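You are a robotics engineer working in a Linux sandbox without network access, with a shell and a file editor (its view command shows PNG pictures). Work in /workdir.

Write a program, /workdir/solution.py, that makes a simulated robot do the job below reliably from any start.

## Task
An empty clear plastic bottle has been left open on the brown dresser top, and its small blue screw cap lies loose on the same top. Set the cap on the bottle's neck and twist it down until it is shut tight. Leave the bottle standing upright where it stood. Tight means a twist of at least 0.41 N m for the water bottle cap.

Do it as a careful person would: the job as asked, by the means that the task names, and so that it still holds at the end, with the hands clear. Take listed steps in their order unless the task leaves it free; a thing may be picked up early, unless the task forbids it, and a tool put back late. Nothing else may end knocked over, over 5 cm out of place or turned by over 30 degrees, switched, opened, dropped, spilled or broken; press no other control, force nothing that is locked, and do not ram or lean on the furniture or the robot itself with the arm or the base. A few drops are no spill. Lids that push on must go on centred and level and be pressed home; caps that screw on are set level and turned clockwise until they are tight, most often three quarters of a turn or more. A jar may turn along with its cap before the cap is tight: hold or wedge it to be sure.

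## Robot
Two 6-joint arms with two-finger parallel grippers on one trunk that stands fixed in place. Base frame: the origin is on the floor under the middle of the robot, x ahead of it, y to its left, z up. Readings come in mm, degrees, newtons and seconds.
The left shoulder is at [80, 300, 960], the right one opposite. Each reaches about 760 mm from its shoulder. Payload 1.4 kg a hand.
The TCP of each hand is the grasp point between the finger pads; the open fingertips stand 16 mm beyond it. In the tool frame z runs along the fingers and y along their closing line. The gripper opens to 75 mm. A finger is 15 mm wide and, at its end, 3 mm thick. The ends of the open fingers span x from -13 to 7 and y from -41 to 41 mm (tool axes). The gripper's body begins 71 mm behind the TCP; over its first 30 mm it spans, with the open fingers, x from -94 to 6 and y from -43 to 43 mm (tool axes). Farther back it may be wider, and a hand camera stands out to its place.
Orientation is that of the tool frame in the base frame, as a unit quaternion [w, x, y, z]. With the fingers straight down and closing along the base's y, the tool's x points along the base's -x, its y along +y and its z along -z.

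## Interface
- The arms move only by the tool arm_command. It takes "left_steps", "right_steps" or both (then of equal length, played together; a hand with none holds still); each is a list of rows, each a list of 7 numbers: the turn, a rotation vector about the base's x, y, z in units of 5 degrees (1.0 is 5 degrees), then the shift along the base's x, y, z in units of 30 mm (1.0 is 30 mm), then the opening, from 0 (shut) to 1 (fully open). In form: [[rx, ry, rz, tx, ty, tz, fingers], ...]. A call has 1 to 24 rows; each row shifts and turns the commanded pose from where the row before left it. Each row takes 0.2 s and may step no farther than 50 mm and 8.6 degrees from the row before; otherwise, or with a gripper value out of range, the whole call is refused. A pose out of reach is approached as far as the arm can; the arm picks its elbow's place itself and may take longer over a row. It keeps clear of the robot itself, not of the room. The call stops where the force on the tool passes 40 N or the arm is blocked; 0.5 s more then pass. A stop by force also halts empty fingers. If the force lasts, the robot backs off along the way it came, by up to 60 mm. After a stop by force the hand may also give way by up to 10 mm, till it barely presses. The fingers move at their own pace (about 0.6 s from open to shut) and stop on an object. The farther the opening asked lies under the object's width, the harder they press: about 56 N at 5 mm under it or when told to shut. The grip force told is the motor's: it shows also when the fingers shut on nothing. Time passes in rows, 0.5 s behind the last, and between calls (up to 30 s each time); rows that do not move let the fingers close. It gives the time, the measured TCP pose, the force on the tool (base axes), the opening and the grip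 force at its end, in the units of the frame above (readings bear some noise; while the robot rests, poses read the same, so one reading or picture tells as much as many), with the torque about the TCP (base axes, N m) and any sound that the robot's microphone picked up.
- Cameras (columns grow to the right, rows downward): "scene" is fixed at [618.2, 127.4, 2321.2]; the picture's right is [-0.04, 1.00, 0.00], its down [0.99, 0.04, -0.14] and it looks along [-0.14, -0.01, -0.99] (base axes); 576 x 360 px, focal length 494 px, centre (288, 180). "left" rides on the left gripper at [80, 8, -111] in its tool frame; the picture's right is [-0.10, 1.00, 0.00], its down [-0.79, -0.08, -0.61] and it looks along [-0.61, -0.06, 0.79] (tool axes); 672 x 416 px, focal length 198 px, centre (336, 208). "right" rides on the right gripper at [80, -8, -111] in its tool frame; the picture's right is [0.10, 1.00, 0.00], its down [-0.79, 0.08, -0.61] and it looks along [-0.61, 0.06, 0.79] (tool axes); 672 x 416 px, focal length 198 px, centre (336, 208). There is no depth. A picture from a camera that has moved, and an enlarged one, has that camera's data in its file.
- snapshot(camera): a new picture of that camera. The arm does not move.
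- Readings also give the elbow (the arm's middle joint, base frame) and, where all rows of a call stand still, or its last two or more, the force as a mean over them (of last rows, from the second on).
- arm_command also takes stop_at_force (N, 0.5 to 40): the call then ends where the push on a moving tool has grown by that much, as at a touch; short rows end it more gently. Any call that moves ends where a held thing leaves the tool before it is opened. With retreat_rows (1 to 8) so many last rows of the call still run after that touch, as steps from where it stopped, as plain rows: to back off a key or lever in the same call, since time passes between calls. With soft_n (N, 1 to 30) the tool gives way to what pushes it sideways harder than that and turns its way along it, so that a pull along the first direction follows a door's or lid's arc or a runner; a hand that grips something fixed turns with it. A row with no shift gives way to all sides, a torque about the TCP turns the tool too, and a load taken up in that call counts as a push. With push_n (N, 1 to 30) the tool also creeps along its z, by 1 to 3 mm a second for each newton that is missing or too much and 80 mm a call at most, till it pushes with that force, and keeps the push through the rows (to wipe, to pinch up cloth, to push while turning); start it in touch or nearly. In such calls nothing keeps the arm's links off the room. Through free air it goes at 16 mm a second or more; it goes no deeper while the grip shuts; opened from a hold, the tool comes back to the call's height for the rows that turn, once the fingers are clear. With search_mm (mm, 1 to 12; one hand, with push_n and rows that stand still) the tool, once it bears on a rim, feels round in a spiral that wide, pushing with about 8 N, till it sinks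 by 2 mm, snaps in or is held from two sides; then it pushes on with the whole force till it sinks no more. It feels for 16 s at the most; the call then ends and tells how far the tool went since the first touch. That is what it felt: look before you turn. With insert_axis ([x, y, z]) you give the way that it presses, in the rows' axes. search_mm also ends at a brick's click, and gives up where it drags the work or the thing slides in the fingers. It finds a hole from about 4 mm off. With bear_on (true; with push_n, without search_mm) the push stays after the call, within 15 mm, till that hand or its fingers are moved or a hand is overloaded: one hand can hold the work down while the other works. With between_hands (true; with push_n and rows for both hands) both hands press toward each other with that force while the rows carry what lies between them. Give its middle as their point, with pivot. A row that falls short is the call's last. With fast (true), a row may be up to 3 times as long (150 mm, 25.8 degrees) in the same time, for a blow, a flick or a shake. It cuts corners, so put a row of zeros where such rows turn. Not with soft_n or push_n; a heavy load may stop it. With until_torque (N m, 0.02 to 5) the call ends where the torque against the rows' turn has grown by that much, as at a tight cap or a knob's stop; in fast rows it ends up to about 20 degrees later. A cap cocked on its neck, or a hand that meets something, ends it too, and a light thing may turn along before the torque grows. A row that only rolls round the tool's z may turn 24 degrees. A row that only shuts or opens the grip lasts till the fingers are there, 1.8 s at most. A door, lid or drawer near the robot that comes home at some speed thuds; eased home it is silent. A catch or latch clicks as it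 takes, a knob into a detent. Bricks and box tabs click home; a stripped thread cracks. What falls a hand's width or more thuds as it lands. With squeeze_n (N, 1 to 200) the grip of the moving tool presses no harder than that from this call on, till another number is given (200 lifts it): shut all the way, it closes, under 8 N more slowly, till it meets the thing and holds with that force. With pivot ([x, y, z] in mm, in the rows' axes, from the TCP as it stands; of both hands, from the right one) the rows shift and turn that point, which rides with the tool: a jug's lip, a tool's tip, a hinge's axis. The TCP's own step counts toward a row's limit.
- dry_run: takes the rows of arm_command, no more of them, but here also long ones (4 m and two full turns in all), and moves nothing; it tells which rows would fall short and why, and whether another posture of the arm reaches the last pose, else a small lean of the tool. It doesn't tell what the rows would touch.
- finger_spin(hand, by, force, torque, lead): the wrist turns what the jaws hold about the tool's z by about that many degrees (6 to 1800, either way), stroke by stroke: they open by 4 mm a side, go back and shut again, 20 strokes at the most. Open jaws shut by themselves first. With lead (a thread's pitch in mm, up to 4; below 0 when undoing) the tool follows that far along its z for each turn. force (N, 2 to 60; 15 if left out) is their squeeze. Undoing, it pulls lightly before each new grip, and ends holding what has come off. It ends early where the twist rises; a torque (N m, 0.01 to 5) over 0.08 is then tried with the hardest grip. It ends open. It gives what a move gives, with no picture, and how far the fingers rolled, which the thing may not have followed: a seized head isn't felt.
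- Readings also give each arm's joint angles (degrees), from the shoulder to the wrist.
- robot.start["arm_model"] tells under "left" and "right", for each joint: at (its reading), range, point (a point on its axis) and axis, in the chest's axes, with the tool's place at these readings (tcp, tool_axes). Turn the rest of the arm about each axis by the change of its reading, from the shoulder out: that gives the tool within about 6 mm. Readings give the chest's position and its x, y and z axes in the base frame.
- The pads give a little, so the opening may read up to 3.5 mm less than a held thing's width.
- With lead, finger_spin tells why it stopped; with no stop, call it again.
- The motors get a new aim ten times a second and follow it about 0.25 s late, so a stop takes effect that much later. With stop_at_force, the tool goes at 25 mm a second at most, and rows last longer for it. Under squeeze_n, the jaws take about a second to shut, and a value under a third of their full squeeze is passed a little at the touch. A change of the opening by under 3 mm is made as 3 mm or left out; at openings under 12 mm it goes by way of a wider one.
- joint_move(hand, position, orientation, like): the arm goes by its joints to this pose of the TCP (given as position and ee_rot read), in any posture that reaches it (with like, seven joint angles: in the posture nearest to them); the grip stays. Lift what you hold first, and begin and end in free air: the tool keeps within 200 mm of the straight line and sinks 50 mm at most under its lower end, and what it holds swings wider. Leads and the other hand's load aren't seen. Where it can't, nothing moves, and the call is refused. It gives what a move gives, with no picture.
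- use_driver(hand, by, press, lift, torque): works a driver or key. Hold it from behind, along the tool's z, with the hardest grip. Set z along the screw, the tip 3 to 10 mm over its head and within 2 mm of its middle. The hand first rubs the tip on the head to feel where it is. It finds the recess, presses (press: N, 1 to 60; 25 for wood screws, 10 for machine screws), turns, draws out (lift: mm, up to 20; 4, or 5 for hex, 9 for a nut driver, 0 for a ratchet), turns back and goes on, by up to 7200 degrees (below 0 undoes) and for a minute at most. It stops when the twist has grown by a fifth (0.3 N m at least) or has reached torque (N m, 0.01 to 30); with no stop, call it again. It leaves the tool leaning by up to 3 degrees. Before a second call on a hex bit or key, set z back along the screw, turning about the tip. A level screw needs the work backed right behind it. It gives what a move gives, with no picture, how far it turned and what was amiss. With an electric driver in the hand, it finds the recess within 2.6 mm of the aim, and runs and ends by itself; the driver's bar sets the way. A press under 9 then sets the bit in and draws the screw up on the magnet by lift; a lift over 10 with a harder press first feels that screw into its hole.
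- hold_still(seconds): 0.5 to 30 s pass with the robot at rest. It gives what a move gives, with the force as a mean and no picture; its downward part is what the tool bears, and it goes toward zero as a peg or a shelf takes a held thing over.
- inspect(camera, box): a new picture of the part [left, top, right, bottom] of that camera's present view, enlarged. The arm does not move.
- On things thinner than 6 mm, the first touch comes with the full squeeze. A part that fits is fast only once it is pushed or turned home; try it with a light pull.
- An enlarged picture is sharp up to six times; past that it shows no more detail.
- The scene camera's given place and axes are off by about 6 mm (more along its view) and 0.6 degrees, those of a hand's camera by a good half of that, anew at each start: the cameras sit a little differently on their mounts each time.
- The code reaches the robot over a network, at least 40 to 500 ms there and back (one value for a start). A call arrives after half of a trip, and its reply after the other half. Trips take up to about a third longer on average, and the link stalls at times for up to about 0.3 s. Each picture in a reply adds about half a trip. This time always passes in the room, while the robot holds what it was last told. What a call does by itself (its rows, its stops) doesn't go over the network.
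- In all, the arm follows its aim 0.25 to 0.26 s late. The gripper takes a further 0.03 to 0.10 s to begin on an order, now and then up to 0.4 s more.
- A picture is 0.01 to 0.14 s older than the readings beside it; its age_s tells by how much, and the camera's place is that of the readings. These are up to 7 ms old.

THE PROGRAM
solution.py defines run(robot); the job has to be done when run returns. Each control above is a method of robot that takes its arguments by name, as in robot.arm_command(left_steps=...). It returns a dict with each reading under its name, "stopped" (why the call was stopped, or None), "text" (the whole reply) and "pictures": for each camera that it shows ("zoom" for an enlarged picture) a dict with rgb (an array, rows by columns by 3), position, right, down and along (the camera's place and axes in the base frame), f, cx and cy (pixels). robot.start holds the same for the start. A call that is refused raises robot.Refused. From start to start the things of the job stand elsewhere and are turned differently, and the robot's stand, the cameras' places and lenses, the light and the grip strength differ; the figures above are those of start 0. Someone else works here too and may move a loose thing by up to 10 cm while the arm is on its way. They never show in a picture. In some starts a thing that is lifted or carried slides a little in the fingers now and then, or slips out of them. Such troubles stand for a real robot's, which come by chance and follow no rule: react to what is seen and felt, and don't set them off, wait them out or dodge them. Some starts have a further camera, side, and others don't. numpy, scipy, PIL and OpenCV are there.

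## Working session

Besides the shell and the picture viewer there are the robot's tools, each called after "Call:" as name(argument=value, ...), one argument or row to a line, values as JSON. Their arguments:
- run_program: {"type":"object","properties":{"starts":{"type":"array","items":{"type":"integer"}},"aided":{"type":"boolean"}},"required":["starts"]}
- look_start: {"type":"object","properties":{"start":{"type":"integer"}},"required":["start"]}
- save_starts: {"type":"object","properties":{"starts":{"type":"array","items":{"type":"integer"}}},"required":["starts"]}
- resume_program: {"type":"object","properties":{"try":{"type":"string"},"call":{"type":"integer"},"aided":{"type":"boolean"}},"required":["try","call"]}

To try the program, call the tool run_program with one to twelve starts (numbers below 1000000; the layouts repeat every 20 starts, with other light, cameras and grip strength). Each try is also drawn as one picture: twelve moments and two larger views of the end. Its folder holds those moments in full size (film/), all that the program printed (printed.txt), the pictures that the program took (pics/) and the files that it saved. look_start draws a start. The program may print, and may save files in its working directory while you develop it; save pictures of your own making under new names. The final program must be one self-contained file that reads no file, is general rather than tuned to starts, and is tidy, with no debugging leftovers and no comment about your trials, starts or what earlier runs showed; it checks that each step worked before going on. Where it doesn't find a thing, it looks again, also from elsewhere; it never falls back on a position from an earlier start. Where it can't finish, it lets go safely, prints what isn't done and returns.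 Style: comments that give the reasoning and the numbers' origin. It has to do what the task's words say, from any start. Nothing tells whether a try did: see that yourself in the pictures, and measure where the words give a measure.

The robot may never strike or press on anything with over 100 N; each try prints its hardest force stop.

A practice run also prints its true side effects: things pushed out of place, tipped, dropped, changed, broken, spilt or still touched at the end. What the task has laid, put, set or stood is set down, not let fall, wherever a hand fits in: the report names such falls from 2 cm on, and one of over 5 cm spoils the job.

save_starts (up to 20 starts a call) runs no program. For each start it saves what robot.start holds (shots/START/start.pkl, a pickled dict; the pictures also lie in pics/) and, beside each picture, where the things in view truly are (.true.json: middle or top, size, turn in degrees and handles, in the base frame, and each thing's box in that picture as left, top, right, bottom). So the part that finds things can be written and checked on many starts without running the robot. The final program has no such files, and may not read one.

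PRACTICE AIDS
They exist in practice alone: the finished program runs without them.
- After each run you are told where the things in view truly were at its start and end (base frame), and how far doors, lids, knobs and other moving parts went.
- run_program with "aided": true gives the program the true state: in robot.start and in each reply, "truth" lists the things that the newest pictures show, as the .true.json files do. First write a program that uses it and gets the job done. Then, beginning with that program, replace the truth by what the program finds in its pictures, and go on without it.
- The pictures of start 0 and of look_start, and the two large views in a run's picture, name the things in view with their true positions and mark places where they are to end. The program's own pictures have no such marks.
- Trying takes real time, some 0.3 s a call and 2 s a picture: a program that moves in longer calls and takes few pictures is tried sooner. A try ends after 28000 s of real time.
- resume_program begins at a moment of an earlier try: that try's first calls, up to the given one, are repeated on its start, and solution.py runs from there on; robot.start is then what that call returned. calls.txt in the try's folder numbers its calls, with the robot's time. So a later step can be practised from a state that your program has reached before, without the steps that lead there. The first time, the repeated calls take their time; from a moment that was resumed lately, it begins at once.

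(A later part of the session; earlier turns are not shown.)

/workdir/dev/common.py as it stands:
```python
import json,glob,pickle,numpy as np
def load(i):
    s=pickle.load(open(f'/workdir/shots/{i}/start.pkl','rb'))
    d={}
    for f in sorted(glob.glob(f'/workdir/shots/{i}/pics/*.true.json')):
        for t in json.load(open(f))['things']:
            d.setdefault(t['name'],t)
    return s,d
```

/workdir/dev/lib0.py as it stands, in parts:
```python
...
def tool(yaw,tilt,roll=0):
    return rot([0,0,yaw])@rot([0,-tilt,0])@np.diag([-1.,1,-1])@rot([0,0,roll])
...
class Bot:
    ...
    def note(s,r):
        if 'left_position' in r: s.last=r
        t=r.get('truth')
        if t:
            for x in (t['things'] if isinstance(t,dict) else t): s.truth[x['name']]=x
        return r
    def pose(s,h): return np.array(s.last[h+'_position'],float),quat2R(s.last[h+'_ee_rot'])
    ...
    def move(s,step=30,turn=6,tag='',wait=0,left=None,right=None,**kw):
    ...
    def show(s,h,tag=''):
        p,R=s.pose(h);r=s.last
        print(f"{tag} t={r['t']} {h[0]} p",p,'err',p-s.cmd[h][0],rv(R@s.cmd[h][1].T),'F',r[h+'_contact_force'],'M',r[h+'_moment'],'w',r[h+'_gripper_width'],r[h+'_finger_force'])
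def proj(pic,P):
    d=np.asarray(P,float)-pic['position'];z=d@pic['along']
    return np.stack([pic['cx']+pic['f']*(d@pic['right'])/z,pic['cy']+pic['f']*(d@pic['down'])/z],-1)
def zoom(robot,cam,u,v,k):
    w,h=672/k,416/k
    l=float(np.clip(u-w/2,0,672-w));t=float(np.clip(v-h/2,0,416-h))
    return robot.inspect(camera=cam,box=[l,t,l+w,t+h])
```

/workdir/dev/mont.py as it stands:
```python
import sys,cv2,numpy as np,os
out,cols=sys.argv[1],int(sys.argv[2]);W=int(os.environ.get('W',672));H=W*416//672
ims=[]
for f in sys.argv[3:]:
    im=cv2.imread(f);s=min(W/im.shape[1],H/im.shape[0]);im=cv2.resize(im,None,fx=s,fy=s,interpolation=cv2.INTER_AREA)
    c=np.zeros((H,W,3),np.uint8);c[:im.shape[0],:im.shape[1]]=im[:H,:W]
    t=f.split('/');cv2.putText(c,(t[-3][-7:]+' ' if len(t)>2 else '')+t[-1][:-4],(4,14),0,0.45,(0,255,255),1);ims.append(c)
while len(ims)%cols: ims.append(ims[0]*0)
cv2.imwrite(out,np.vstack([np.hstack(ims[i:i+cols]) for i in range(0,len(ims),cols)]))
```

```bash
cd /workdir/runs/004_start17; python3 /workdir/dev/mont.py /workdir/dev/m.png 3 $(ls pics/*.png | grep -v 000_)
```

```text
(no output)
```

View /workdir/dev/m.png

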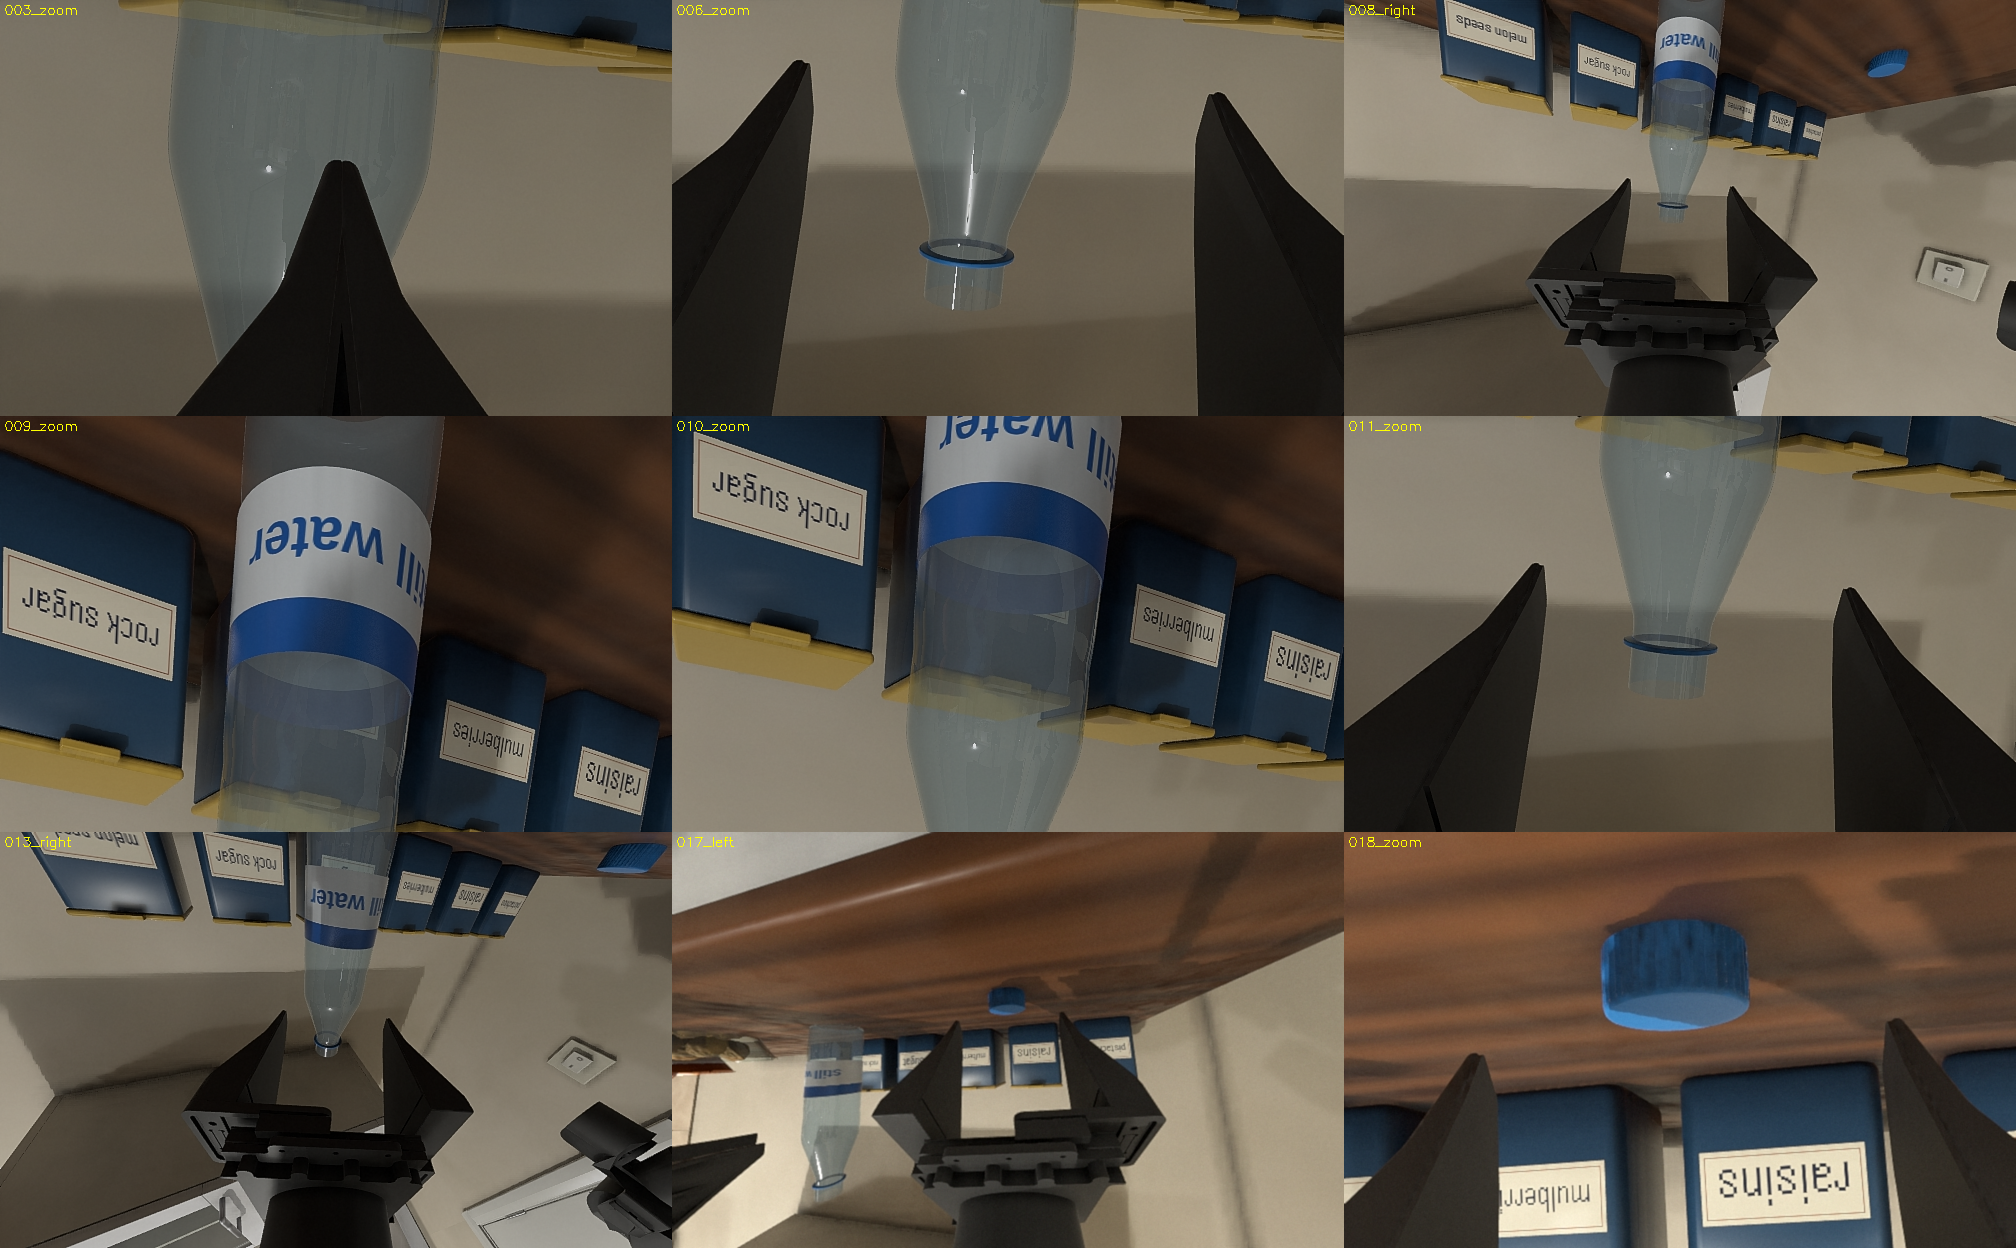

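```bash
cd /workdir/dev; python3 -c "
from common import *;from kin import *
np.set_printoptions(precision=0,suppress=True,linewidth=150)
s,d=load(0)
K={h:Kin(s['arm_model'][h],np.array(s['chest position'])) for h in ('left','right')}
L,R=K['left'],K['right']
def rad(h,p): return np.degrees(np.arctan2(p[1]-(300 if h=='left' else -300),p[0]-60))
for p in [(350,120,1000),(370,150,1000),(370,150,960),(380,200,1000),(350,60,950)]:
  p=np.array(p,float);print(p)
  for t,dz in ((0,0),(0,40),(45,0),(45,40)):
    q,e=L.ik(p+[0,0,dz],tool(rad('left',p),t));print('  L',t,dz,q,round(e,1),L.fk(q,1)[2][2:4].ravel())
  q,e=R.ik(p-[0,0,100],tool(rad('right',p),90));print('  R',q,round(e,1),R.fk(q,1)[2][2:4].ravel())
"
cat > e3.py <<'E'
def run(robot):
    b=Bot(robot)
    bot=np.array(b.truth['water bottle']['centre']);cap=np.array(b.truth['water bottle cap']['centre'])
    def tr(r):
        b.note(r)
        for k in('water bottle','water bottle cap'): print('   ',k,[c for a,c in b.truth[k].items() if a in('centre','yaw','tilt')])
    def fix(h,p,R,tag):
        b.move(**{h:(p,R)},tag=tag)
        for i in range(2):
            e=p-b.pose(h)[0]
            if np.linalg.norm(e)<1.5: break
            b.move(**{h:(b.cmd[h][0]+e,None)},tag=' fix')
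    b.move(left=([370,300,1030],tool(0,5)),right=([370,-300,1030],tool(0,5)),tag='up')
    y=rad('right',bot);R=tool(y,90);g=np.array([bot[0],bot[1],1045.]);hz=R[:,2]
    yl=rad('left',cap);RL=tool(yl,45)
    b.move(right=(g-hz*130+[0,0,40],R),left=([450,280,1050],RL),tag='prebot')
    fix('right',g-hz*60,R,'prebot')
    fix('right',g+hz*15,R,'in')
    tr(robot.snapshot(camera='right'))
    b.move(right=(None,None,0),squeeze_n=20,wait=5,tag='close')
    tr(robot.snapshot(camera='right'))
    b.move(left=(cap-RL[:,2]*50,RL,.8),tag='precap')
    fix('left',cap+[0,0,4],RL,'atcap')
    tr(zoom(robot,'left',336,200,3))
    b.move(left=(None,None,0),squeeze_n=20,wait=5,tag='close')
    tr(zoom(robot,'left',336,200,3))
    b.move(left=(b.cmd['left'][0]+[0,0,50],None),right=(b.cmd['right'][0]+[0,0,50],None),tag='lift')
    tr(zoom(robot,'left',336,200,3))
    W=np.array([360,130,1000.])
    RL=tool(rad('left',W),45);R=tool(rad('right',W),90)
    b.move(left=([400,300,1100],tool(0,45)),tag='back')
    b.move(right=([360,60,1080],tool(rad('right',[360,60]),90)),tag='back')
    b.move(right=(W-[0,0,100]+R[:,2]*15,R),tag='work')
    tr(robot.snapshot(camera='right'))
    b.move(left=(W+[0,0,45],RL),tag='work')
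    tr(robot.snapshot(camera='left'));robot.snapshot(camera='scene');robot.snapshot(camera='right')
E
cat lib0.py e3.py > ../solution.py
```

```text
[ 350.  120. 1000.]
  L 0 0 [32. 26.  0. 68. 86. 90. -0.] 0.0 [ 176.  228. 1197.  387.   97. 1240.]
  L 0 40 [32. 23.  0. 65. 88. 90. -0.] 18.0 [ 163.  236. 1204.  369.  108. 1273.]
  L 45 0 [ 32. -15.   0. 122.  28.  90.  -0.] 0.0 [  18.  326. 1215.  232.  193. 1201.]
  L 45 40 [ 32. -15.   0. 113.  37.  90.  -0.] 0.0 [  19.  325. 1215.  232.  193. 1241.]
  R [ 55.  35.   0. 136. -81.  90.   0.] 0.0 [ 158. -159. 1176.  213.  -78.  944.]
[ 370.  150. 1000.]
  L 0 0 [26. 27.  0. 66. 87. 90. -0.] 0.0 [ 186.  239. 1195.  410.  131. 1240.]
  L 0 40 [26. 23.  0. 65. 88. 90. -0.] 18.7 [ 171.  246. 1203.  389.  141. 1273.]
  L 45 0 [ 26. -15.   0. 122.  28.  90.  -0.] 0.0 [  18.  320. 1216.  245.  210. 1201.]
  L 45 40 [ 26. -14.   0. 112.  37.  90.  -0.] 0.0 [  19.  320. 1216.  245.  210. 1241.]
  R [ 55.  39.   0. 126. -75.  90.   0.] 0.0 [ 165. -147. 1166.  234.  -48.  944.]
[370. 150. 960.]
  L 0 0 [26. 26.  0. 77. 77. 90. -0.] 0.0 [ 183.  241. 1197.  410.  131. 1200.]
  L 0 40 [26. 27.  0. 66. 87. 90. -0.] 0.0 [ 186.  239. 1195.  410.  131. 1240.]
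  L 45 0 [ 26. -13.   0. 130.  18.  90.  -0.] 0.0 [  24.  317. 1217.  245.  210. 1161.]
  L 45 40 [ 26. -15.   0. 122.  28.  90.  -0.] 0.0 [  18.  320. 1216.  245.  210. 1201.]
  R [ 55.  47.   0. 125. -82.  90.   0.] 0.0 [ 182. -124. 1139.  234.  -48.  904.]
[ 380.  200. 1000.]
  L 0 0 [17. 25.  0. 70. 85. 90. -0.] 0.0 [ 184.  261. 1200.  422.  187. 1240.]
  L 0 40 [17. 21.  0. 67. 88. 90. -0.] 16.6 [ 171.  265. 1206.  403.  193. 1273.]
  L 45 0 [ 17. -17.   0. 123.  28.  90.  -0.] 0.0 [   7.  316. 1213.  248.  241. 1201.]
  L 45 40 [ 17. -16.   0. 114.  38.  90.  -0.] 0.0 [   8.  316. 1214.  248.  241. 1241.]
  R [ 57.  45.   0. 113. -68.  90.   0.] 0.0 [ 171. -127. 1148.  250.   -2.  944.]
[350.  60. 950.]
  L 0 0 [40. 34.  0. 67. 79. 90. -0.] 0.0 [ 190.  192. 1178.  384.   32. 1190.]
  L 0 40 [40. 35.  0. 57. 88. 90. -0.] 1.9 [ 192.  191. 1176.  382.   34. 1230.]
  L 45 0 [ 40.  -5.   0. 126.  15.  90.  -0.] 0.0 [  57.  302. 1223.  243.  148. 1151.]
  L 45 40 [ 40.  -7.   0. 118.  24.  90.  -0.] 0.0 [  50.  308. 1222.  243.  148. 1191.]
  R [ 51.  38.   0. 145. -88.  90.   0.] 18.4 [ 175. -157. 1167.  205. -120.  920.]
```

Call:
run_program(
  starts=[17],
  aided=true,
)

```text
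start 17: the program ran to its end; ended at 32 s after 26 calls; force stops 0; side effects: water bottle was pushed out of place; water bottle is still touched; water bottle/cap is still touched; picture: runs/005_start17/film.png
truly, at the start (base frame, mm): water bottle middle [669.0, -40.0, 1033.0], turned -83.0 degrees; walnut middle [575.0, -267.0, 938.0], turned 110.0 degrees; walnut middle [592.0, -297.0, 942.0], turned 42.0 degrees; walnut middle [595.0, -226.0, 939.0], turned 123.0 degrees; nut bowl middle [624.0, -260.0, 940.0], turned -180.0 degrees; water bottle cap middle [620.0, 220.0, 930.0], turned -180.0 degrees; walnut middle [631.0, -264.0, 941.0], turned 25.0 degrees; walnut middle [633.0, -226.0, 941.0], turned -21.0 degrees; walnut middle [643.0, -295.0, 939.0], turned 60.0 degrees; walnut middle [665.0, -244.0, 942.0], turned -129.0 degrees; dresser top drawer middle [663.0, 170.0, 785.0], slid to 0.0 (shut 0.0, open 300.0); pomegranate middle [660.0, -459.0, 957.0], turned -175.0 degrees; pomegranate middle [606.0, -522.0, 953.0], turned 114.0 degrees; pomegranate bowl middle [644.0, -530.0, 948.0], turned -180.0 degrees; sideboard left door middle [520.0, -248.0, 515.0], turned to 0.0 degrees (shut 0.0, open 95.0); pomegranate middle [630.0, -613.0, 963.0], turned -76.0 degrees
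truly, at the end (base frame, mm): water bottle middle [360.0, 129.0, 887.0], turned -51.0 degrees; water bottle cap middle [356.0, 132.0, 1040.0], turned 159.0 degrees; dresser top drawer middle [663.0, 170.0, 785.0], slid to 0.0 (shut 0.0, open 300.0); walnut middle [595.0, -226.0, 939.0], turned 123.0 degrees; dresser third drawer middle [663.0, 170.0, 592.0], slid to 0.0 (shut 0.0, open 300.0)
truly, parts that move: dresser top drawer slides from 0 (shut) to 300 (open) mm: 0 at the start, 0 to 0 on the way, 0 at the end; sideboard left door turns from 0 (shut) to 95 (open) degrees: 0 at the start, 0 to 0 on the way, 0 at the end; store light switch turns from -7 (shut) to 7 (open) degrees: 7 at the start, 7 to 7 on the way, 7 at the end; rock sugar tin lid turns from 0 (shut) to 115 (open) degrees: -0 at the start, -0 to -0 on the way, -0 at the end; nougat tin lid turns from 0 (shut) to 115 (open) degrees: -0 at the start, -0 to -0 on the way, -0 at the end; melon seeds tin lid turns from 0 (shut) to 115 (open) degrees: -0 at the start, -0 to -0 on the way, -0 at the end; mulberries tin lid turns from 0 (shut) to 115 (open) degrees: -0 at the start, -0 to -0 on the way, -0 at the end; raisins tin lid turns from 0 (shut) to 115 (open) degrees: -0 at the start, -0 to -0 on the way, -0 at the end
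.2  5.1] [ 0.3  0.2 -0.1] F [-4.3, -2.1, 0.4] M [-0.01, 0.06, -0.05] w 75.0 0.0
 fix t=9.1 r p [ 683.6  -34.2 1043.7] err [ 0.4 -1.3  3.8] [ 0.3  0.2 -0.1] F [-3.8, -0.7, 0.8] M [0.04, 0.04, 0.01] w 75.0 0.0
    water bottle [[669.0, -40.0, 1033.0], -83.0, 0]
    water bottle cap [[620.0, 220.0, 930.0], -180.0, 0]
close t=12.4 r p [ 683.5  -34.  1044. ] err [ 0.3 -1.1  4.1] [ 0.1  0.1 -0.2] F [-5.0, -1.0, 0.3] M [-0.05, 0.02, 0.02] w 54.2 16.2
    water bottle [[669.0, -40.0, 1034.0], -83.0, 0]
    water bottle cap [[620.0, 220.0, 930.0], -180.0, 0]
precap t=14.3 l p [579.6 225.5 964.4] err [-5.4  0.5 -1. ] [ 0.1  0.3 -0.3] F [-8.9, 1.1, -1.8] M [-0.01, 0.06, -0.06] w 60.0 0.0
atcap t=15.4 l p [615.5 220.2 937. ] err [-4.5  0.2  3. ] [ 0.1 -0.2 -0.3] F [-10.1, 0.1, -1.5] M [0.02, 0.02, 0.0] w 60.0 0.0
 fix t=16.1 l p [620.5 220.  936.4] err [-4.   0.2  5.4] [ 0.2 -0.3 -0.1] F [-6.4, 1.1, 0.0] M [0.0, 0.04, 0.03] w 60.0 0.1
 fix t=17.0 l p [621.8 220.3 937.3] err [-2.2  0.5  8.7] [ 0.1 -0.7 -0.1] F [-3.8, 0.4, 1.1] M [0.02, 0.05, -0.02] w 60.0 0.1
    water bottle [[669.0, -40.0, 1034.0], -83.0, 0]
    water bottle cap [[620.0, 220.0, 930.0], -180.0, 0]
close t=21.2 l p [624.  220.2 936.3] err [0.  0.4 7.7] [ 0.1 -1.  -0.1] F [-4.1, -0.4, 0.8] M [0.0, 0.02, -0.03] w 33.0 17.3
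    water bottle [[669.0, -39.0, 1034.0], -83.0, 0]
    water bottle cap [[620.0, 221.0, 930.0], 180.0, 0]
lift t=22.3 l p [622.7 220.3 974.3] err [-1.3  0.5 -4.3] [ 0.3  0.2 -0.1] F [-8.9, 0.6, -3.7] M [0.0, -0.1, -0.03] w 33.0 16.9
lift t=22.3 r p [ 686.2  -32.5 1069.6] err [  3.    0.4 -20.3] [-0.7  2.  -0.1] F [1.8, 1.1, -4.0] M [0.01, -0.04, -0.01] w 54.1 15.9
    water bottle [[672.0, -38.0, 1058.0], -83.0, 2]
    water bottle cap [[619.0, 221.0, 968.0], 180.0, 1]
back t=24.8 l p [ 401.5  296.7 1101.1] err [ 1.5 -3.3  1.1] [ 0.2 -0.4  0.2] F [2.9, -1.5, 2.3] M [0.01, -0.07, 0.06] w 33.0 16.7
back t=27.8 r p [ 362.4   61.7 1076.3] err [ 2.4  1.7 -3.7] [-0.6  0.5  0.4] F [3.3, 2.8, 0.8] M [-0.04, 0.06, 0.05] w 54.1 16.4
work t=29.8 r p [370.7 138.9 897.2] err [ 2.1 -3.4 -2.8] [-0.7  0.5 -0.3] F [-1.3, -0.6, 3.0] M [-0.13, 0.06, -0.06] w 54.1 16.1
    water bottle [[360.0, 129.0, 887.0], -51.0, 1]
    water bottle cap [[397.0, 296.0, 1095.0], -172.0, 0]
work t=31.9 l p [ 360.6  131.4 1045.9] err [0.6 1.4 0.9] [-0.2 -0.3  0.3] F [1.0, -0.4, 1.8] M [0.04, 0.06, 0.04] w 33.0 17.0
    water bottle [[360.0, 129.0, 887.0], -51.0, 1]
    water bottle cap [[356.0, 132.0, 1040.0], 159.0, 0]
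```

```bash
cd /workdir/runs/005_start17; head -c 3000 printed.txt; W=500 python3 /workdir/dev/mont.py /workdir/dev/m.png 3 $(ls pics/*.png | grep -v 000_)
```

```text
up t=1.6 l p [ 371.5  300.8 1023.3] err [ 1.5  0.8 -6.7] [ 0.   0.9 -0.1] F [-1.7, 0.1, -2.3] M [0.03, -0.05, -0.01] w 75.0 0.1
up t=1.6 r p [ 370.7 -298.3 1025.1] err [ 0.7  1.7 -4.9] [0.4 1.  0.4] F [0.0, 0.6, -3.9] M [0.03, -0.11, 0.02] w 75.0 0.1
prebot t=5.2 l p [ 450.4  281.8 1047.7] err [ 0.4  1.8 -2.3] [0.2 0.5 0.5] F [5.8, 1.2, 3.4] M [0.02, 0.09, 0.06] w 75.0 0.1
prebot t=5.2 r p [ 550.   -93.6 1091.3] err [ 0.6 -2.6  6.3] [ 0.5 -0.2 -0.2] F [-2.9, -2.4, 1.2] M [-0.02, 0.11, -0.03] w 75.0 0.1
prebot t=6.3 r p [ 613.   -64.5 1044.9] err [-0.8 -0.9 -0.1] [ 0.   0.6 -0.1] F [-6.9, -3.7, -0.1] M [0.01, 0.08, -0.02] w 75.0 0.1
in t=7.5 r p [ 681.6  -35.1 1051.7] err [-1.2 -1.   6.7] [ 0.6 -0.3 -0.1] F [-8.3, -3.9, -1.2] M [0.07, -0.07, 0.02] w 75.0 0.0
 fix t=8.3 r p [ 683.6  -34.3 1043.4] err [-0.4 -1.2  5.1] [ 0.3  0.2 -0.1] F [-4.3, -2.1, 0.4] M [-0.01, 0.06, -0.05] w 75.0 0.0
 fix t=9.1 r p [ 683.6  -34.2 1043.7] err [ 0.4 -1.3  3.8] [ 0.3  0.2 -0.1] F [-3.8, -0.7, 0.8] M [0.04, 0.04, 0.01] w 75.0 0.0
    water bottle [[669.0, -40.0, 1033.0], -83.0, 0]
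    water bottle cap [[620.0, 220.0, 930.0], -180.0, 0]
close t=12.4 r p [ 683.5  -34.  1044. ] err [ 0.3 -1.1  4.1] [ 0.1  0.1 -0.2] F [-5.0, -1.0, 0.3] M [-0.05, 0.02, 0.02] w 54.2 16.2
    water bottle [[669.0, -40.0, 1034.0], -83.0, 0]
    water bottle cap [[620.0, 220.0, 930.0], -180.0, 0]
precap t=14.3 l p [579.6 225.5 964.4] err [-5.4  0.5 -1. ] [ 0.1  0.3 -0.3] F [-8.9, 1.1, -1.8] M [-0.01, 0.06, -0.06] w 60.0 0.0
atcap t=15.4 l p [615.5 220.2 937. ] err [-4.5  0.2  3. ] [ 0.1 -0.2 -0.3] F [-10.1, 0.1, -1.5] M [0.02, 0.02, 0.0] w 60.0 0.0
 fix t=16.1 l p [620.5 220.  936.4] err [-4.   0.2  5.4] [ 0.2 -0.3 -0.1] F [-6.4, 1.1, 0.0] M [0.0, 0.04, 0.03] w 60.0 0.1
 fix t=17.0 l p [621.8 220.3 937.3] err [-2.2  0.5  8.7] [ 0.1 -0.7 -0.1] F [-3.8, 0.4, 1.1] M [0.02, 0.05, -0.02] w 60.0 0.1
    water bottle [[669.0, -40.0, 1034.0], -83.0, 0]
    water bottle cap [[620.0, 220.0, 930.0], -180.0, 0]
close t=21.2 l p [624.  220.2 936.3] err [0.  0.4 7.7] [ 0.1 -1.  -0.1] F [-4.1, -0.4, 0.8] M [0.0, 0.02, -0.03] w 33.0 17.3
    water bottle [[669.0, -39.0, 1034.0], -83.0, 0]
    water bottle cap [[620.0, 221.0, 930.0], 180.0, 0]
lift t=22.3 l p [622.7 220.3 974.3] err [-1.3  0.5 -4.3] [ 0.3  0.2 -0.1] F [-8.9, 0.6, -3.7] M [0.0, -0.1, -0.03] w 33.0 16.9
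lift t=22.3 r p [ 686.2  -32.5 1069.6] err [  3.    0.4 -20.3] [-0.7  2.  -0.1] F [1.8, 1.1, -4.0] M [0.01, -0.04, -0.01] w 54.1 15.9
    water bottle [[672.0, -38.0, 1058.0], -83.0, 2]
    water bottle cap [[619.0, 221.0, 968.0], 180.0, 1]
back t=24.8 l p [ 401.5  296.7 1101.1] err [ 1.5 -3.3  1.1] [ 0.2 -0.4  0.2] F [2.9, -1.5, 2.3] M [0.01, -0.07, 0.06] w 33.0 16.7
back t=27.8 r p [ 362.4   61.7 1076.3] err [ 2.4  1.7 -3.7] [-0.6  0.5  0.4] F [3.3, 2.8, 0.8] M [-0.04, 0.06, 0.05] w 54.1 16.4
work t=29.8 r p [370.7 138.9 897.2] err [ 2.1 -3.4 -2.8] [-0.7  0.5 -0.3] F [-1.3, -0.6, 3.0] M [-0.13, 0.06, -0.06] w 54.1 16.1
    water bottle [[360.
```

View /workdir/dev/m.png

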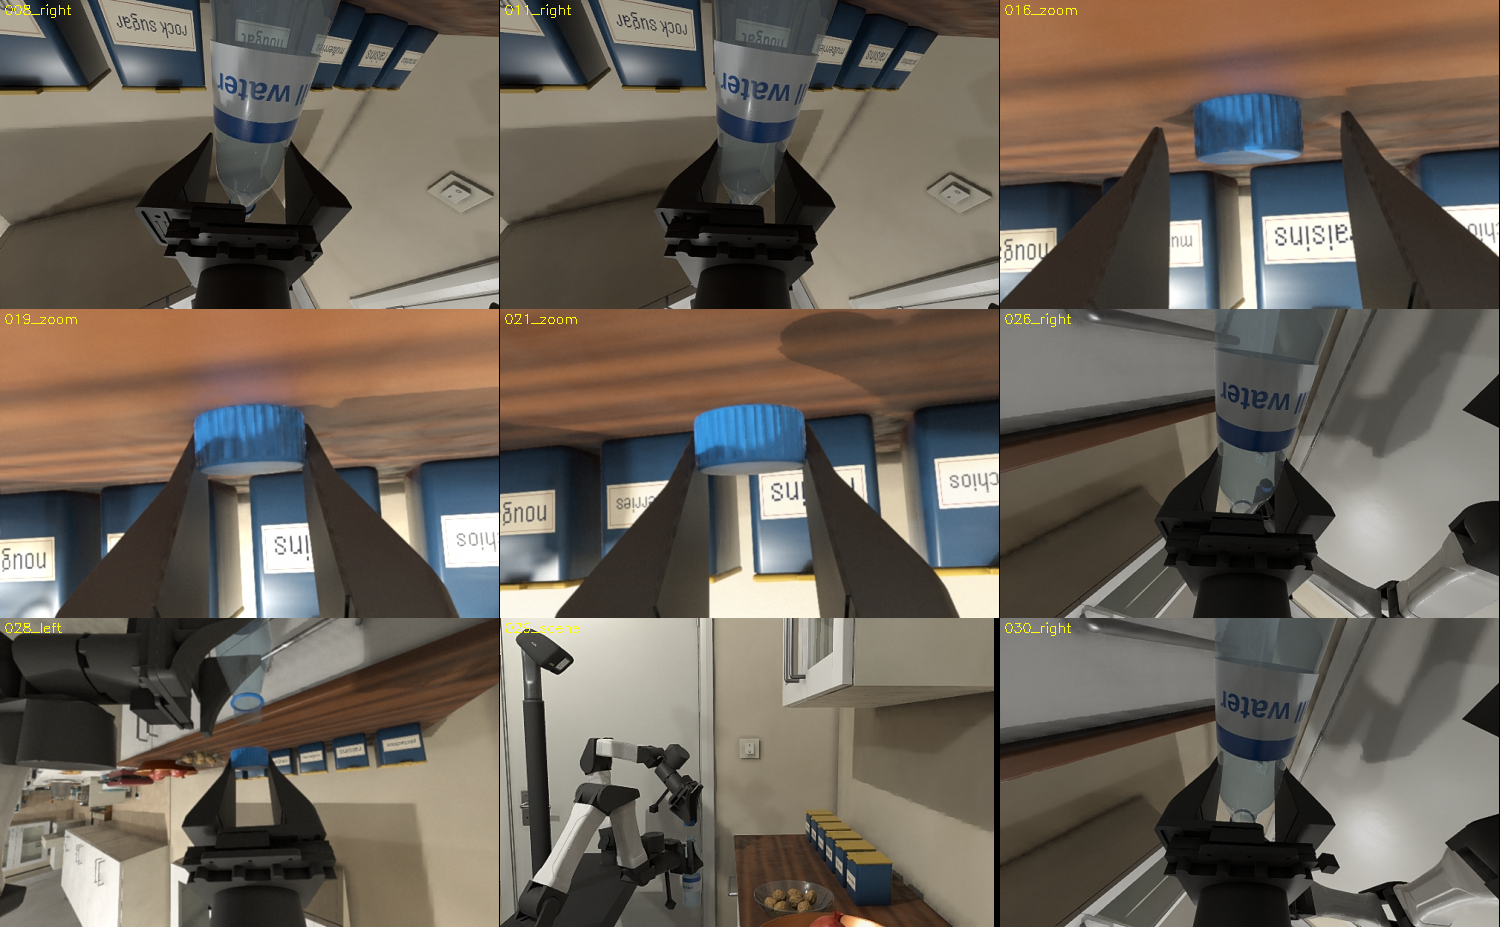

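```bash
cd /workdir/dev; tail -5 ../runs/005_start17/calls.txt; cat >> lib0.py <<'E'
def tr(b,r):
    b.note(r)
    print('    T',[[c for a,c in b.truth[k].items() if a in('centre','yaw','tilt')] for k in('water bottle','water bottle cap') if k in b.truth])
E
cat > e4.py <<'E'
def run(robot):
    b=Bot(robot)
    b.grip={'left':0,'right':0}
    tr(b,zoom(robot,'left',336,150,3))
    def rel(d,**kw): return b.move(left=(b.cmd['left'][0]+np.array(d,float),None),**kw)
    rel([4,-3,-22],tag='dn',step=8)
    for i in range(7):
        tr(b,zoom(robot,'left',336,180,4))
        bo,ca=np.array(b.truth['water bottle']['centre']),np.array(b.truth['water bottle cap']['centre'])
        d=bo-ca
        rel([d[0],d[1],-5] if i<2 else [0,0,-5],tag='dn',step=3,wait=3)
    tr(b,zoom(robot,'left',336,180,4));b.show('right')
    print(b.truth['water bottle cap'])
E
cat lib0.py e4.py > ../solution.py
```

```text
22 29.8 s snapshot
23 31.9 s arm_command
24 31.9 s snapshot
25 32.0 s snapshot
26 32.1 s snapshot
```

Call:
resume_program(
  try="005_start17",
  call=23,
  aided=true,
)

```text
start 17: the program ran to its end; ended at 46 s after 17 calls; force stops 0; side effects: water bottle was pushed out of place; water bottle is still touched; water bottle/cap is still touched; picture: runs/006_start17/film.png
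truly, at the start (base frame, mm): water bottle middle [669.0, -40.0, 1033.0], turned -83.0 degrees; walnut middle [575.0, -267.0, 938.0], turned 110.0 degrees; walnut middle [592.0, -297.0, 942.0], turned 42.0 degrees; walnut middle [595.0, -226.0, 939.0], turned 123.0 degrees; nut bowl middle [624.0, -260.0, 940.0], turned -180.0 degrees; water bottle cap middle [620.0, 220.0, 930.0], turned -180.0 degrees; walnut middle [631.0, -264.0, 941.0], turned 25.0 degrees; walnut middle [633.0, -226.0, 941.0], turned -21.0 degrees; walnut middle [643.0, -295.0, 939.0], turned 60.0 degrees; walnut middle [665.0, -244.0, 942.0], turned -129.0 degrees; dresser top drawer middle [663.0, 170.0, 785.0], slid to 0.0 (shut 0.0, open 300.0); pomegranate middle [660.0, -459.0, 957.0], turned -175.0 degrees; pomegranate middle [606.0, -522.0, 953.0], turned 114.0 degrees; pomegranate bowl middle [644.0, -530.0, 948.0], turned -180.0 degrees; sideboard left door middle [520.0, -248.0, 515.0], turned to 0.0 degrees (shut 0.0, open 95.0); pomegranate middle [630.0, -613.0, 963.0], turned -76.0 degrees
truly, at the end (base frame, mm): water bottle middle [358.0, 126.0, 873.0], turned -52.0 degrees; water bottle cap middle [365.0, 125.0, 992.0], turned 158.0 degrees; dresser top drawer middle [663.0, 170.0, 785.0], slid to 0.0 (shut 0.0, open 300.0); walnut middle [595.0, -226.0, 939.0], turned 123.0 degrees; dresser third drawer middle [663.0, 170.0, 592.0], slid to 0.0 (shut 0.0, open 300.0); walnut middle [633.0, -226.0, 941.0], turned -21.0 degrees; mulberries tin lid middle [813.0, 120.0, 1025.0], turned to -0.0 degrees (shut 0.0, open 115.0); walnut middle [575.0, -267.0, 938.0], turned 110.0 degrees; mulberries tin middle [814.0, 120.0, 972.0], turned -90.0 degrees
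truly, parts that move: dresser top drawer slides from 0 (shut) to 300 (open) mm: 0 at the start, 0 to 0 on the way, 0 at the end; sideboard left door turns from 0 (shut) to 95 (open) degrees: 0 at the start, 0 to 0 on the way, 0 at the end; store light switch turns from -7 (shut) to 7 (open) degrees: 7 at the start, 7 to 7 on the way, 7 at the end; rock sugar tin lid turns from 0 (shut) to 115 (open) degrees: -0 at the start, -0 to -0 on the way, -0 at the end; nougat tin lid turns from 0 (shut) to 115 (open) degrees: -0 at the start, -0 to -0 on the way, -0 at the end; melon seeds tin lid turns from 0 (shut) to 115 (open) degrees: -0 at the start, -0 to -0 on the way, -0 at the end; mulberries tin lid turns from 0 (shut) to 115 (open) degrees: -0 at the start, -0 to -0 on the way, -0 at the end; raisins tin lid turns from 0 (shut) to 115 (open) degrees: -0 at the start, -0 to -0 on the way, -0 at the end
    T [[[360.0, 129.0, 887.0], -51.0, 1], [[356.0, 132.0, 1040.0], 159.0, 0]]
dn t=33.1 l p [ 364.   128.4 1024.6] err [-0.5  0.1  0.7] [ 0.  -0.1 -0.1] F [1.6, -0.6, 1.9] M [0.04, 0.04, -0.02] w 32.8 16.8
    T [[[360.0, 129.0, 887.0], -51.0, 1], [[359.0, 130.0, 1018.0], 158.0, 4]]
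dn t=34.9 l p [ 364.   126.9 1019.2] err [-1.5 -0.4  0.3] [-0.  -0.  -0.3] F [0.6, 0.5, 1.8] M [0.02, 0.07, -0.04] w 32.8 16.5
    T [[[360.0, 129.0, 887.0], -51.0, 1], [[359.0, 128.0, 1013.0], 158.0, 4]]
dn t=36.5 l p [ 365.7  127.1 1015.3] err [-0.8 -1.2  1.4] [ 0.  -0.1 -0.1] F [-0.4, -0.2, 2.1] M [0.03, 0.04, 0.03] w 32.8 17.3
    T [[[360.0, 129.0, 887.0], -51.0, 1], [[360.0, 127.0, 1009.0], 158.0, 4]]
dn t=38.2 l p [ 366.6  126.7 1011.2] err [ 0.1 -1.6  2.3] [-0.2 -0.2 -0. ] F [1.3, 0.4, 3.6] M [0.05, 0.09, 0.01] w 32.8 16.8
    T [[[360.0, 129.0, 885.0], -52.0, 1], [[361.0, 127.0, 1005.0], 158.0, 3]]
dn t=40.0 l p [ 367.8  126.  1008.8] err [ 1.3 -2.3  4.9] [-0.4 -0.8 -0.1] F [-0.1, -0.6, 3.0] M [0.04, 0.11, 0.01] w 32.8 16.7
    T [[[360.0, 128.0, 883.0], -52.0, 2], [[363.0, 126.0, 1003.0], 158.0, 3]]
dn t=41.7 l p [ 369.1  125.3 1005.6] err [ 2.6 -3.   6.7] [-0.6 -1.2 -0.1] F [0.7, -0.8, 2.4] M [0.02, 0.05, -0.04] w 32.8 16.3
    T [[[359.0, 128.0, 880.0], -52.0, 2], [[364.0, 126.0, 1000.0], 158.0, 2]]
dn t=43.4 l p [ 369.7  124.5 1001.3] err [ 3.2 -3.8  7.4] [-0.7 -1.5 -0.1] F [1.6, -1.2, 3.8] M [0.04, 0.11, 0.0] w 32.8 16.4
    T [[[359.0, 127.0, 876.0], -52.0, 3], [[365.0, 125.0, 995.0], 158.0, 2]]
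dn t=45.6 l p [370.1 124.2 998. ] err [ 3.6 -4.1  9.1] [-0.9 -1.6 -0.2] F [-0.4, 0.9, 2.8] M [0.03, 0.06, -0.01] w 32.8 16.5
    T [[[358.0, 126.0, 873.0], -52.0, 3], [[365.0, 125.0, 992.0], 158.0, 2]]
 t=45.6 r p [369.  137.  883.4] err [ -1.2  -2.5 -13.6] [-2.3  1.6 -0.3] F [0.1, -1.0, 0.7] M [-0.02, 0.03, -0.02] w 54.1 16.6
{'name': 'water bottle cap', 'centre': [365.0, 125.0, 992.0], 'size': [34.0, 34.0, 16.0], 'yaw': 158.0, 'tilt': 2, 'foot_top_z': [984.0, 1001.0]}
```

```bash
cd /workdir/runs/006*; pwd; W=400 python3 /workdir/dev/mont.py /workdir/dev/m.png 3 $(ls pics/*zoom.png | tail -9)
```

```text
/workdir/runs/006_start17
```

View /workdir/dev/m.png

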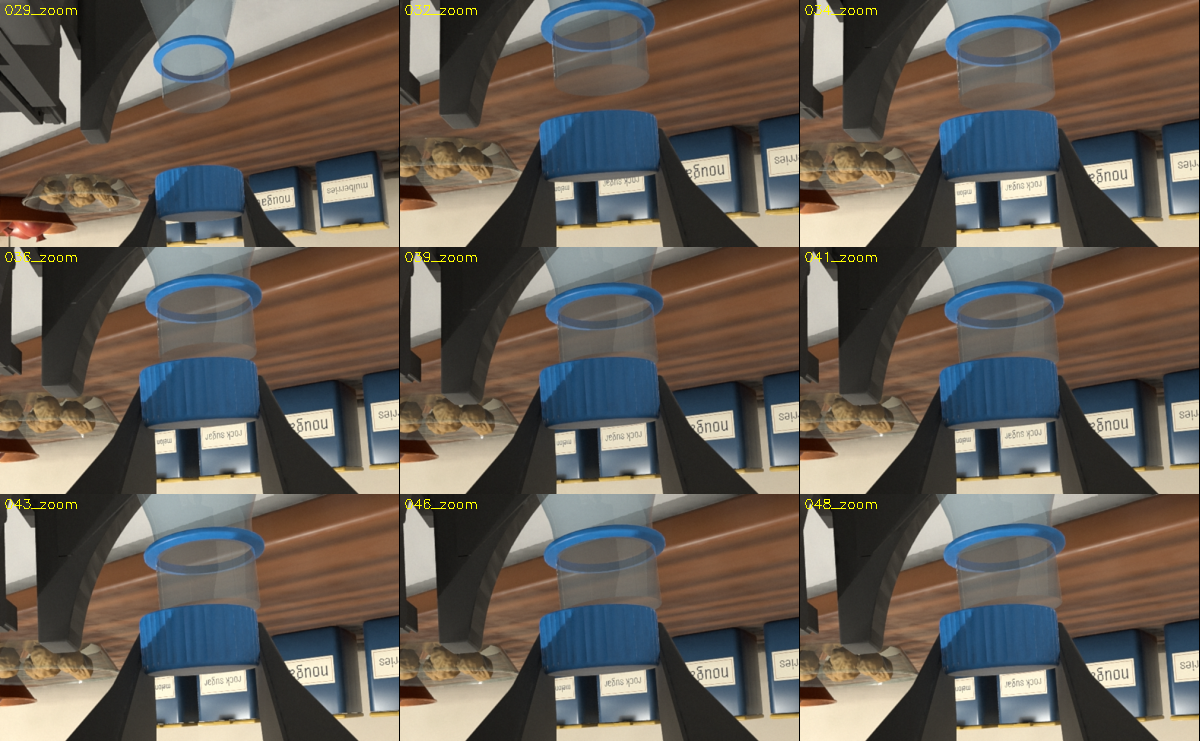

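```bash
cd /workdir/runs; cat 006*/pics/032_zoom.json; python3 -c "
import cv2,numpy as np
a=cv2.imread('006_start17/pics/034_zoom.png')[20:320,200:480]
b=cv2.imread('004_start17/pics/011_zoom.png')[190:290,270:383]
c=cv2.imread('004_start17/pics/018_zoom.png')[70:220,245:420]
H=750
f=lambda x:cv2.resize(x,(int(x.shape[1]*H/x.shape[0]),H),interpolation=cv2.INTER_CUBIC)
r=np.vstack([cv2.resize(b,(452,400),interpolation=cv2.INTER_CUBIC),cv2.resize(c,(452,387),interpolation=cv2.INTER_CUBIC)[:350]])
cv2.imwrite('/workdir/dev/m.png',np.hstack([f(a),r]))
"
```

```text
{"position": [250.1, 201.7, 1045.3], "right": [0.5478, 0.8339, 0.0674], "down": [0.065, -0.1227, 0.9903], "along": [0.8341, -0.5381, -0.1213], "f": 789.9, "cx": 336.0, "cy": 320.0, "age_s": 0.042}
```

View /workdir/dev/m.png

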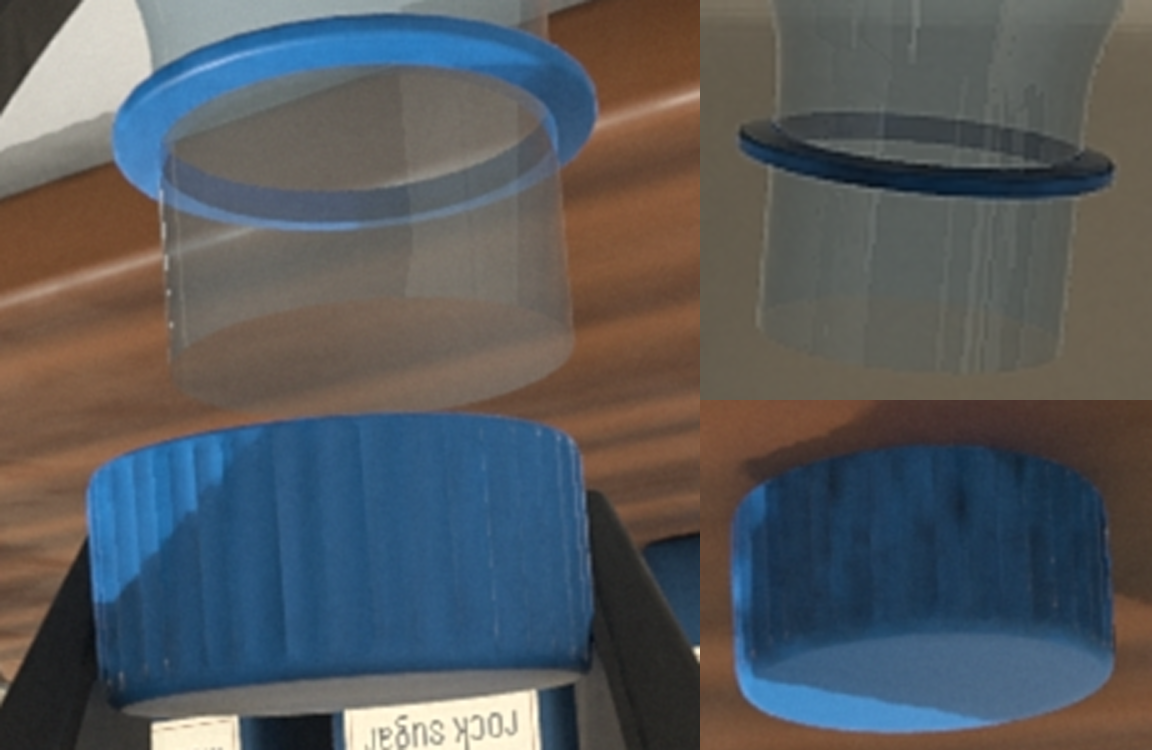

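```bash
cd /workdir/dev; cat > vis0.py <<'E'
import cv2
from scipy.ndimage import map_coordinates, gaussian_filter1d
from scipy.optimize import least_squares
UP=np.array([0,0,1.])
def unit(v): return np.asarray(v,float)/np.linalg.norm(v)
CAP=[(16.7,-8),(17,-7.5),(17,7),(16.6,7.7),(16,8)]
RING=[(15.7,-.9),(16.3,-.6),(16.5,0),(16.3,.6),(15.7,.9)]
ANG=np.linspace(0,2*np.pi,120,endpoint=False)
def basis(a):
    e=unit(np.cross(a,[1,0,0] if abs(a[0])<.8 else [0,1,0]));return e,np.cross(a,e)
def cloud(prof,c,a):
    e,f=basis(a);circ=np.outer(np.cos(ANG),e)+np.outer(np.sin(ANG),f)
    return np.vstack([c+r*circ+h*a for r,h in prof])
def outline(pic,prof,c,a,n=120):
    hull=cv2.convexHull(proj(pic,cloud(prof,c,a)).astype(np.float32))[:,0].astype(float)
    hull=np.vstack([hull,hull[:1]]);d=np.diff(hull,axis=0);L=np.linalg.norm(d,axis=1);S=np.r_[0,np.cumsum(L)]
    s=(np.arange(n)+.5)/n*S[-1];i=np.searchsorted(S,s)-1
    x=hull[i]+d[i]*((s-S[i])/L[i])[:,None];nn=np.stack([d[i,1],-d[i,0]],1)/L[i,None]
    nn*=np.sign(((x-hull.mean(0))*nn).sum(1))[:,None]
    return x,nn
def blueness(rgb):
    f=rgb.astype(np.float32);return (f[...,2]-f[...,0])
def edges(S,x,nn,reach):
    t=np.arange(-reach-3,reach+3.01,.5)
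    P=x[:,None]+nn[:,None]*t[None,:,None]-.5
    tan=np.stack([-nn[:,1],nn[:,0]],1)[:,None]
    v=sum(map_coordinates(S,[(P+k*tan)[...,1],(P+k*tan)[...,0]],order=1,mode='nearest') for k in(-1,0,1))/3
    g=-gaussian_filter1d(v,2,axis=1,order=1)*2
    j=np.argmax((g*np.exp(-.5*(t/(1.2*reach))**2))[:,6:-6],1)+6;k=np.arange(len(x))
    a,b,c=g[k,j-1],g[k,j],g[k,j+1]
    off=np.clip(.5*(a-c)/np.minimum(a-2*b+c,-1e-6),-1,1)
    return x+nn*(t[j]+.5*off)[:,None],b
def fit(pic,prof,c,a,reaches=(20,10,5,3,3),S=None,sa=10,show=None):
    S=blueness(pic['rgb']) if S is None else S
    c=np.array(c,float);a0=a=unit(a);H,W=S.shape
    for reach in reaches:
        x,nn=outline(pic,prof,c,a);e,g=edges(S,x,nn,reach)
        ok=(g>2.5)&(x[:,0]>3)&(x[:,0]<W-3)&(x[:,1]>3)&(x[:,1]<H-3)
        E,N=e[ok],nn[ok];e1,e2=basis(a0);w=np.minimum(g[ok]/12,1)
        def un(p): return p[:3],unit(a0+np.radians(p[3])*e1+np.radians(p[4])*e2)
        def res(p):
            return np.r_[w*((E*N).sum(1)-(proj(pic,cloud(prof,*un(p)))@N.T).max(0)),p[3:]/sa]
        r=least_squares(res,np.r_[c,np.degrees(a@e1),np.degrees(a@e2)],loss='cauchy',f_scale=max(.5,reach/5),diff_step=1e-6,max_nfev=12)
        c,a=un(r.x)
    d=np.abs(r.fun[:-2]/w)
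    if show is not None:
        for p in outline(pic,prof,c,a,200)[0]: cv2.circle(show,tuple(int(round((v-.5)*16)) for v in p),12,(255,255,0),-1,cv2.LINE_AA,4)
    return c,a,(d<1).sum()/len(x),np.median(d)
def ray(pic,u,v): return unit(pic['along']+pic['right']*(u-pic['cx'])/pic['f']+pic['down']*(v-pic['cy'])/pic['f'])
def blobs(pic,dia=34,thr=.25,amin=200):
    f=cv2.GaussianBlur(pic['rgb'].astype(np.float32),(0,0),1);m=((f[...,2]-f[...,0])/(f[...,2]+f[...,0]+20)>thr).astype(np.uint8)
    n,lab,st,ce=cv2.connectedComponentsWithStats(m);out=[]
    for i in range(1,n):
        x,y,w,h,A=st[i]
        if A>amin: 
            d=ray(pic,x+w/2,y+h/2);out.append(pic['position']+d*pic['f']*dia/w/(d@pic['along']))
    return out
E
cat >> common.py <<'E'
import cv2
def loadpic(f):
    j=json.load(open(f[:-4]+'.json'));p={k:(np.array(v) if isinstance(v,list) else v) for k,v in j.items()}
    p['rgb']=cv2.imread(f)[...,::-1].copy();return p
E
cat > t1.py <<'E'
from common import *
exec(open('lib0.py').read());exec(open('vis0.py').read())
import time
np.set_printoptions(precision=2)
T=[[356,132,1040],[359,130,1018],[359,128,1013],[360,127,1009],[361,127,1005],[363,126,1003]]
ims=[]
for f,t in zip(sorted(glob.glob('../runs/006_start17/pics/*zoom.png'))[-9:],T):
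    pic=loadpic(f);sh=pic['rgb'].copy();t0=time.time()
    bl=blobs(pic)
    r0=min(bl,key=lambda p:np.linalg.norm(p-[360,129,985]))
    r,ra,q,m=fit(pic,RING,r0,UP,show=sh)
    c,ca,q2,m2=fit(pic,CAP,np.array(t)+[1,0,0],UP,show=sh)
    print(r,ra*57.3,round(q,2),round(m,2),'|',c,ca*57.3,round(q2,2),round(m2,2),round(time.time()-t0,2));ims.append(sh[:360,180:520])
cv2.imwrite('m.png',np.vstack([np.hstack(ims[:3]),np.hstack(ims[3:6])])[...,::-1])
E
python3 t1.py
```

```text
[360.83 133.73 982.28] [ 1.49 -1.46 57.26] 1.0 0.15 | [ 360.59  132.42 1036.42] [ 8.19 -4.59 56.53] 0.49 1.0 0.14
[360.29 133.87 982.24] [ 1.58 -0.92 57.27] 0.78 0.09 | [ 363.28  129.73 1015.99] [ 7.67 -4.65 56.59] 0.57 0.74 0.12
[360.15 133.65 982.28] [ 1.52 -0.89 57.27] 1.0 0.11 | [ 363.29  128.03 1010.7 ] [ 7.8  -4.7  56.57] 0.57 0.77 0.12
[360.49 134.66 982.39] [ 1.4  -0.83 57.28] 0.99 0.12 | [ 365.78  127.73 1005.69] [ 15.73 -11.75  53.83] 0.62 0.65 0.13
[360.61 134.69 980.48] [ 1.59 -0.55 57.28] 0.98 0.12 | [ 365.53  127.98 1003.69] [ 4.02 -2.12 57.12] 0.72 0.26 0.13
[361.2  134.59 978.36] [ 1.82 -0.17 57.27] 0.98 0.12 | [ 367.43  127.08 1001.32] [ 3.6  -1.65 57.16] 0.74 0.24 0.13
```

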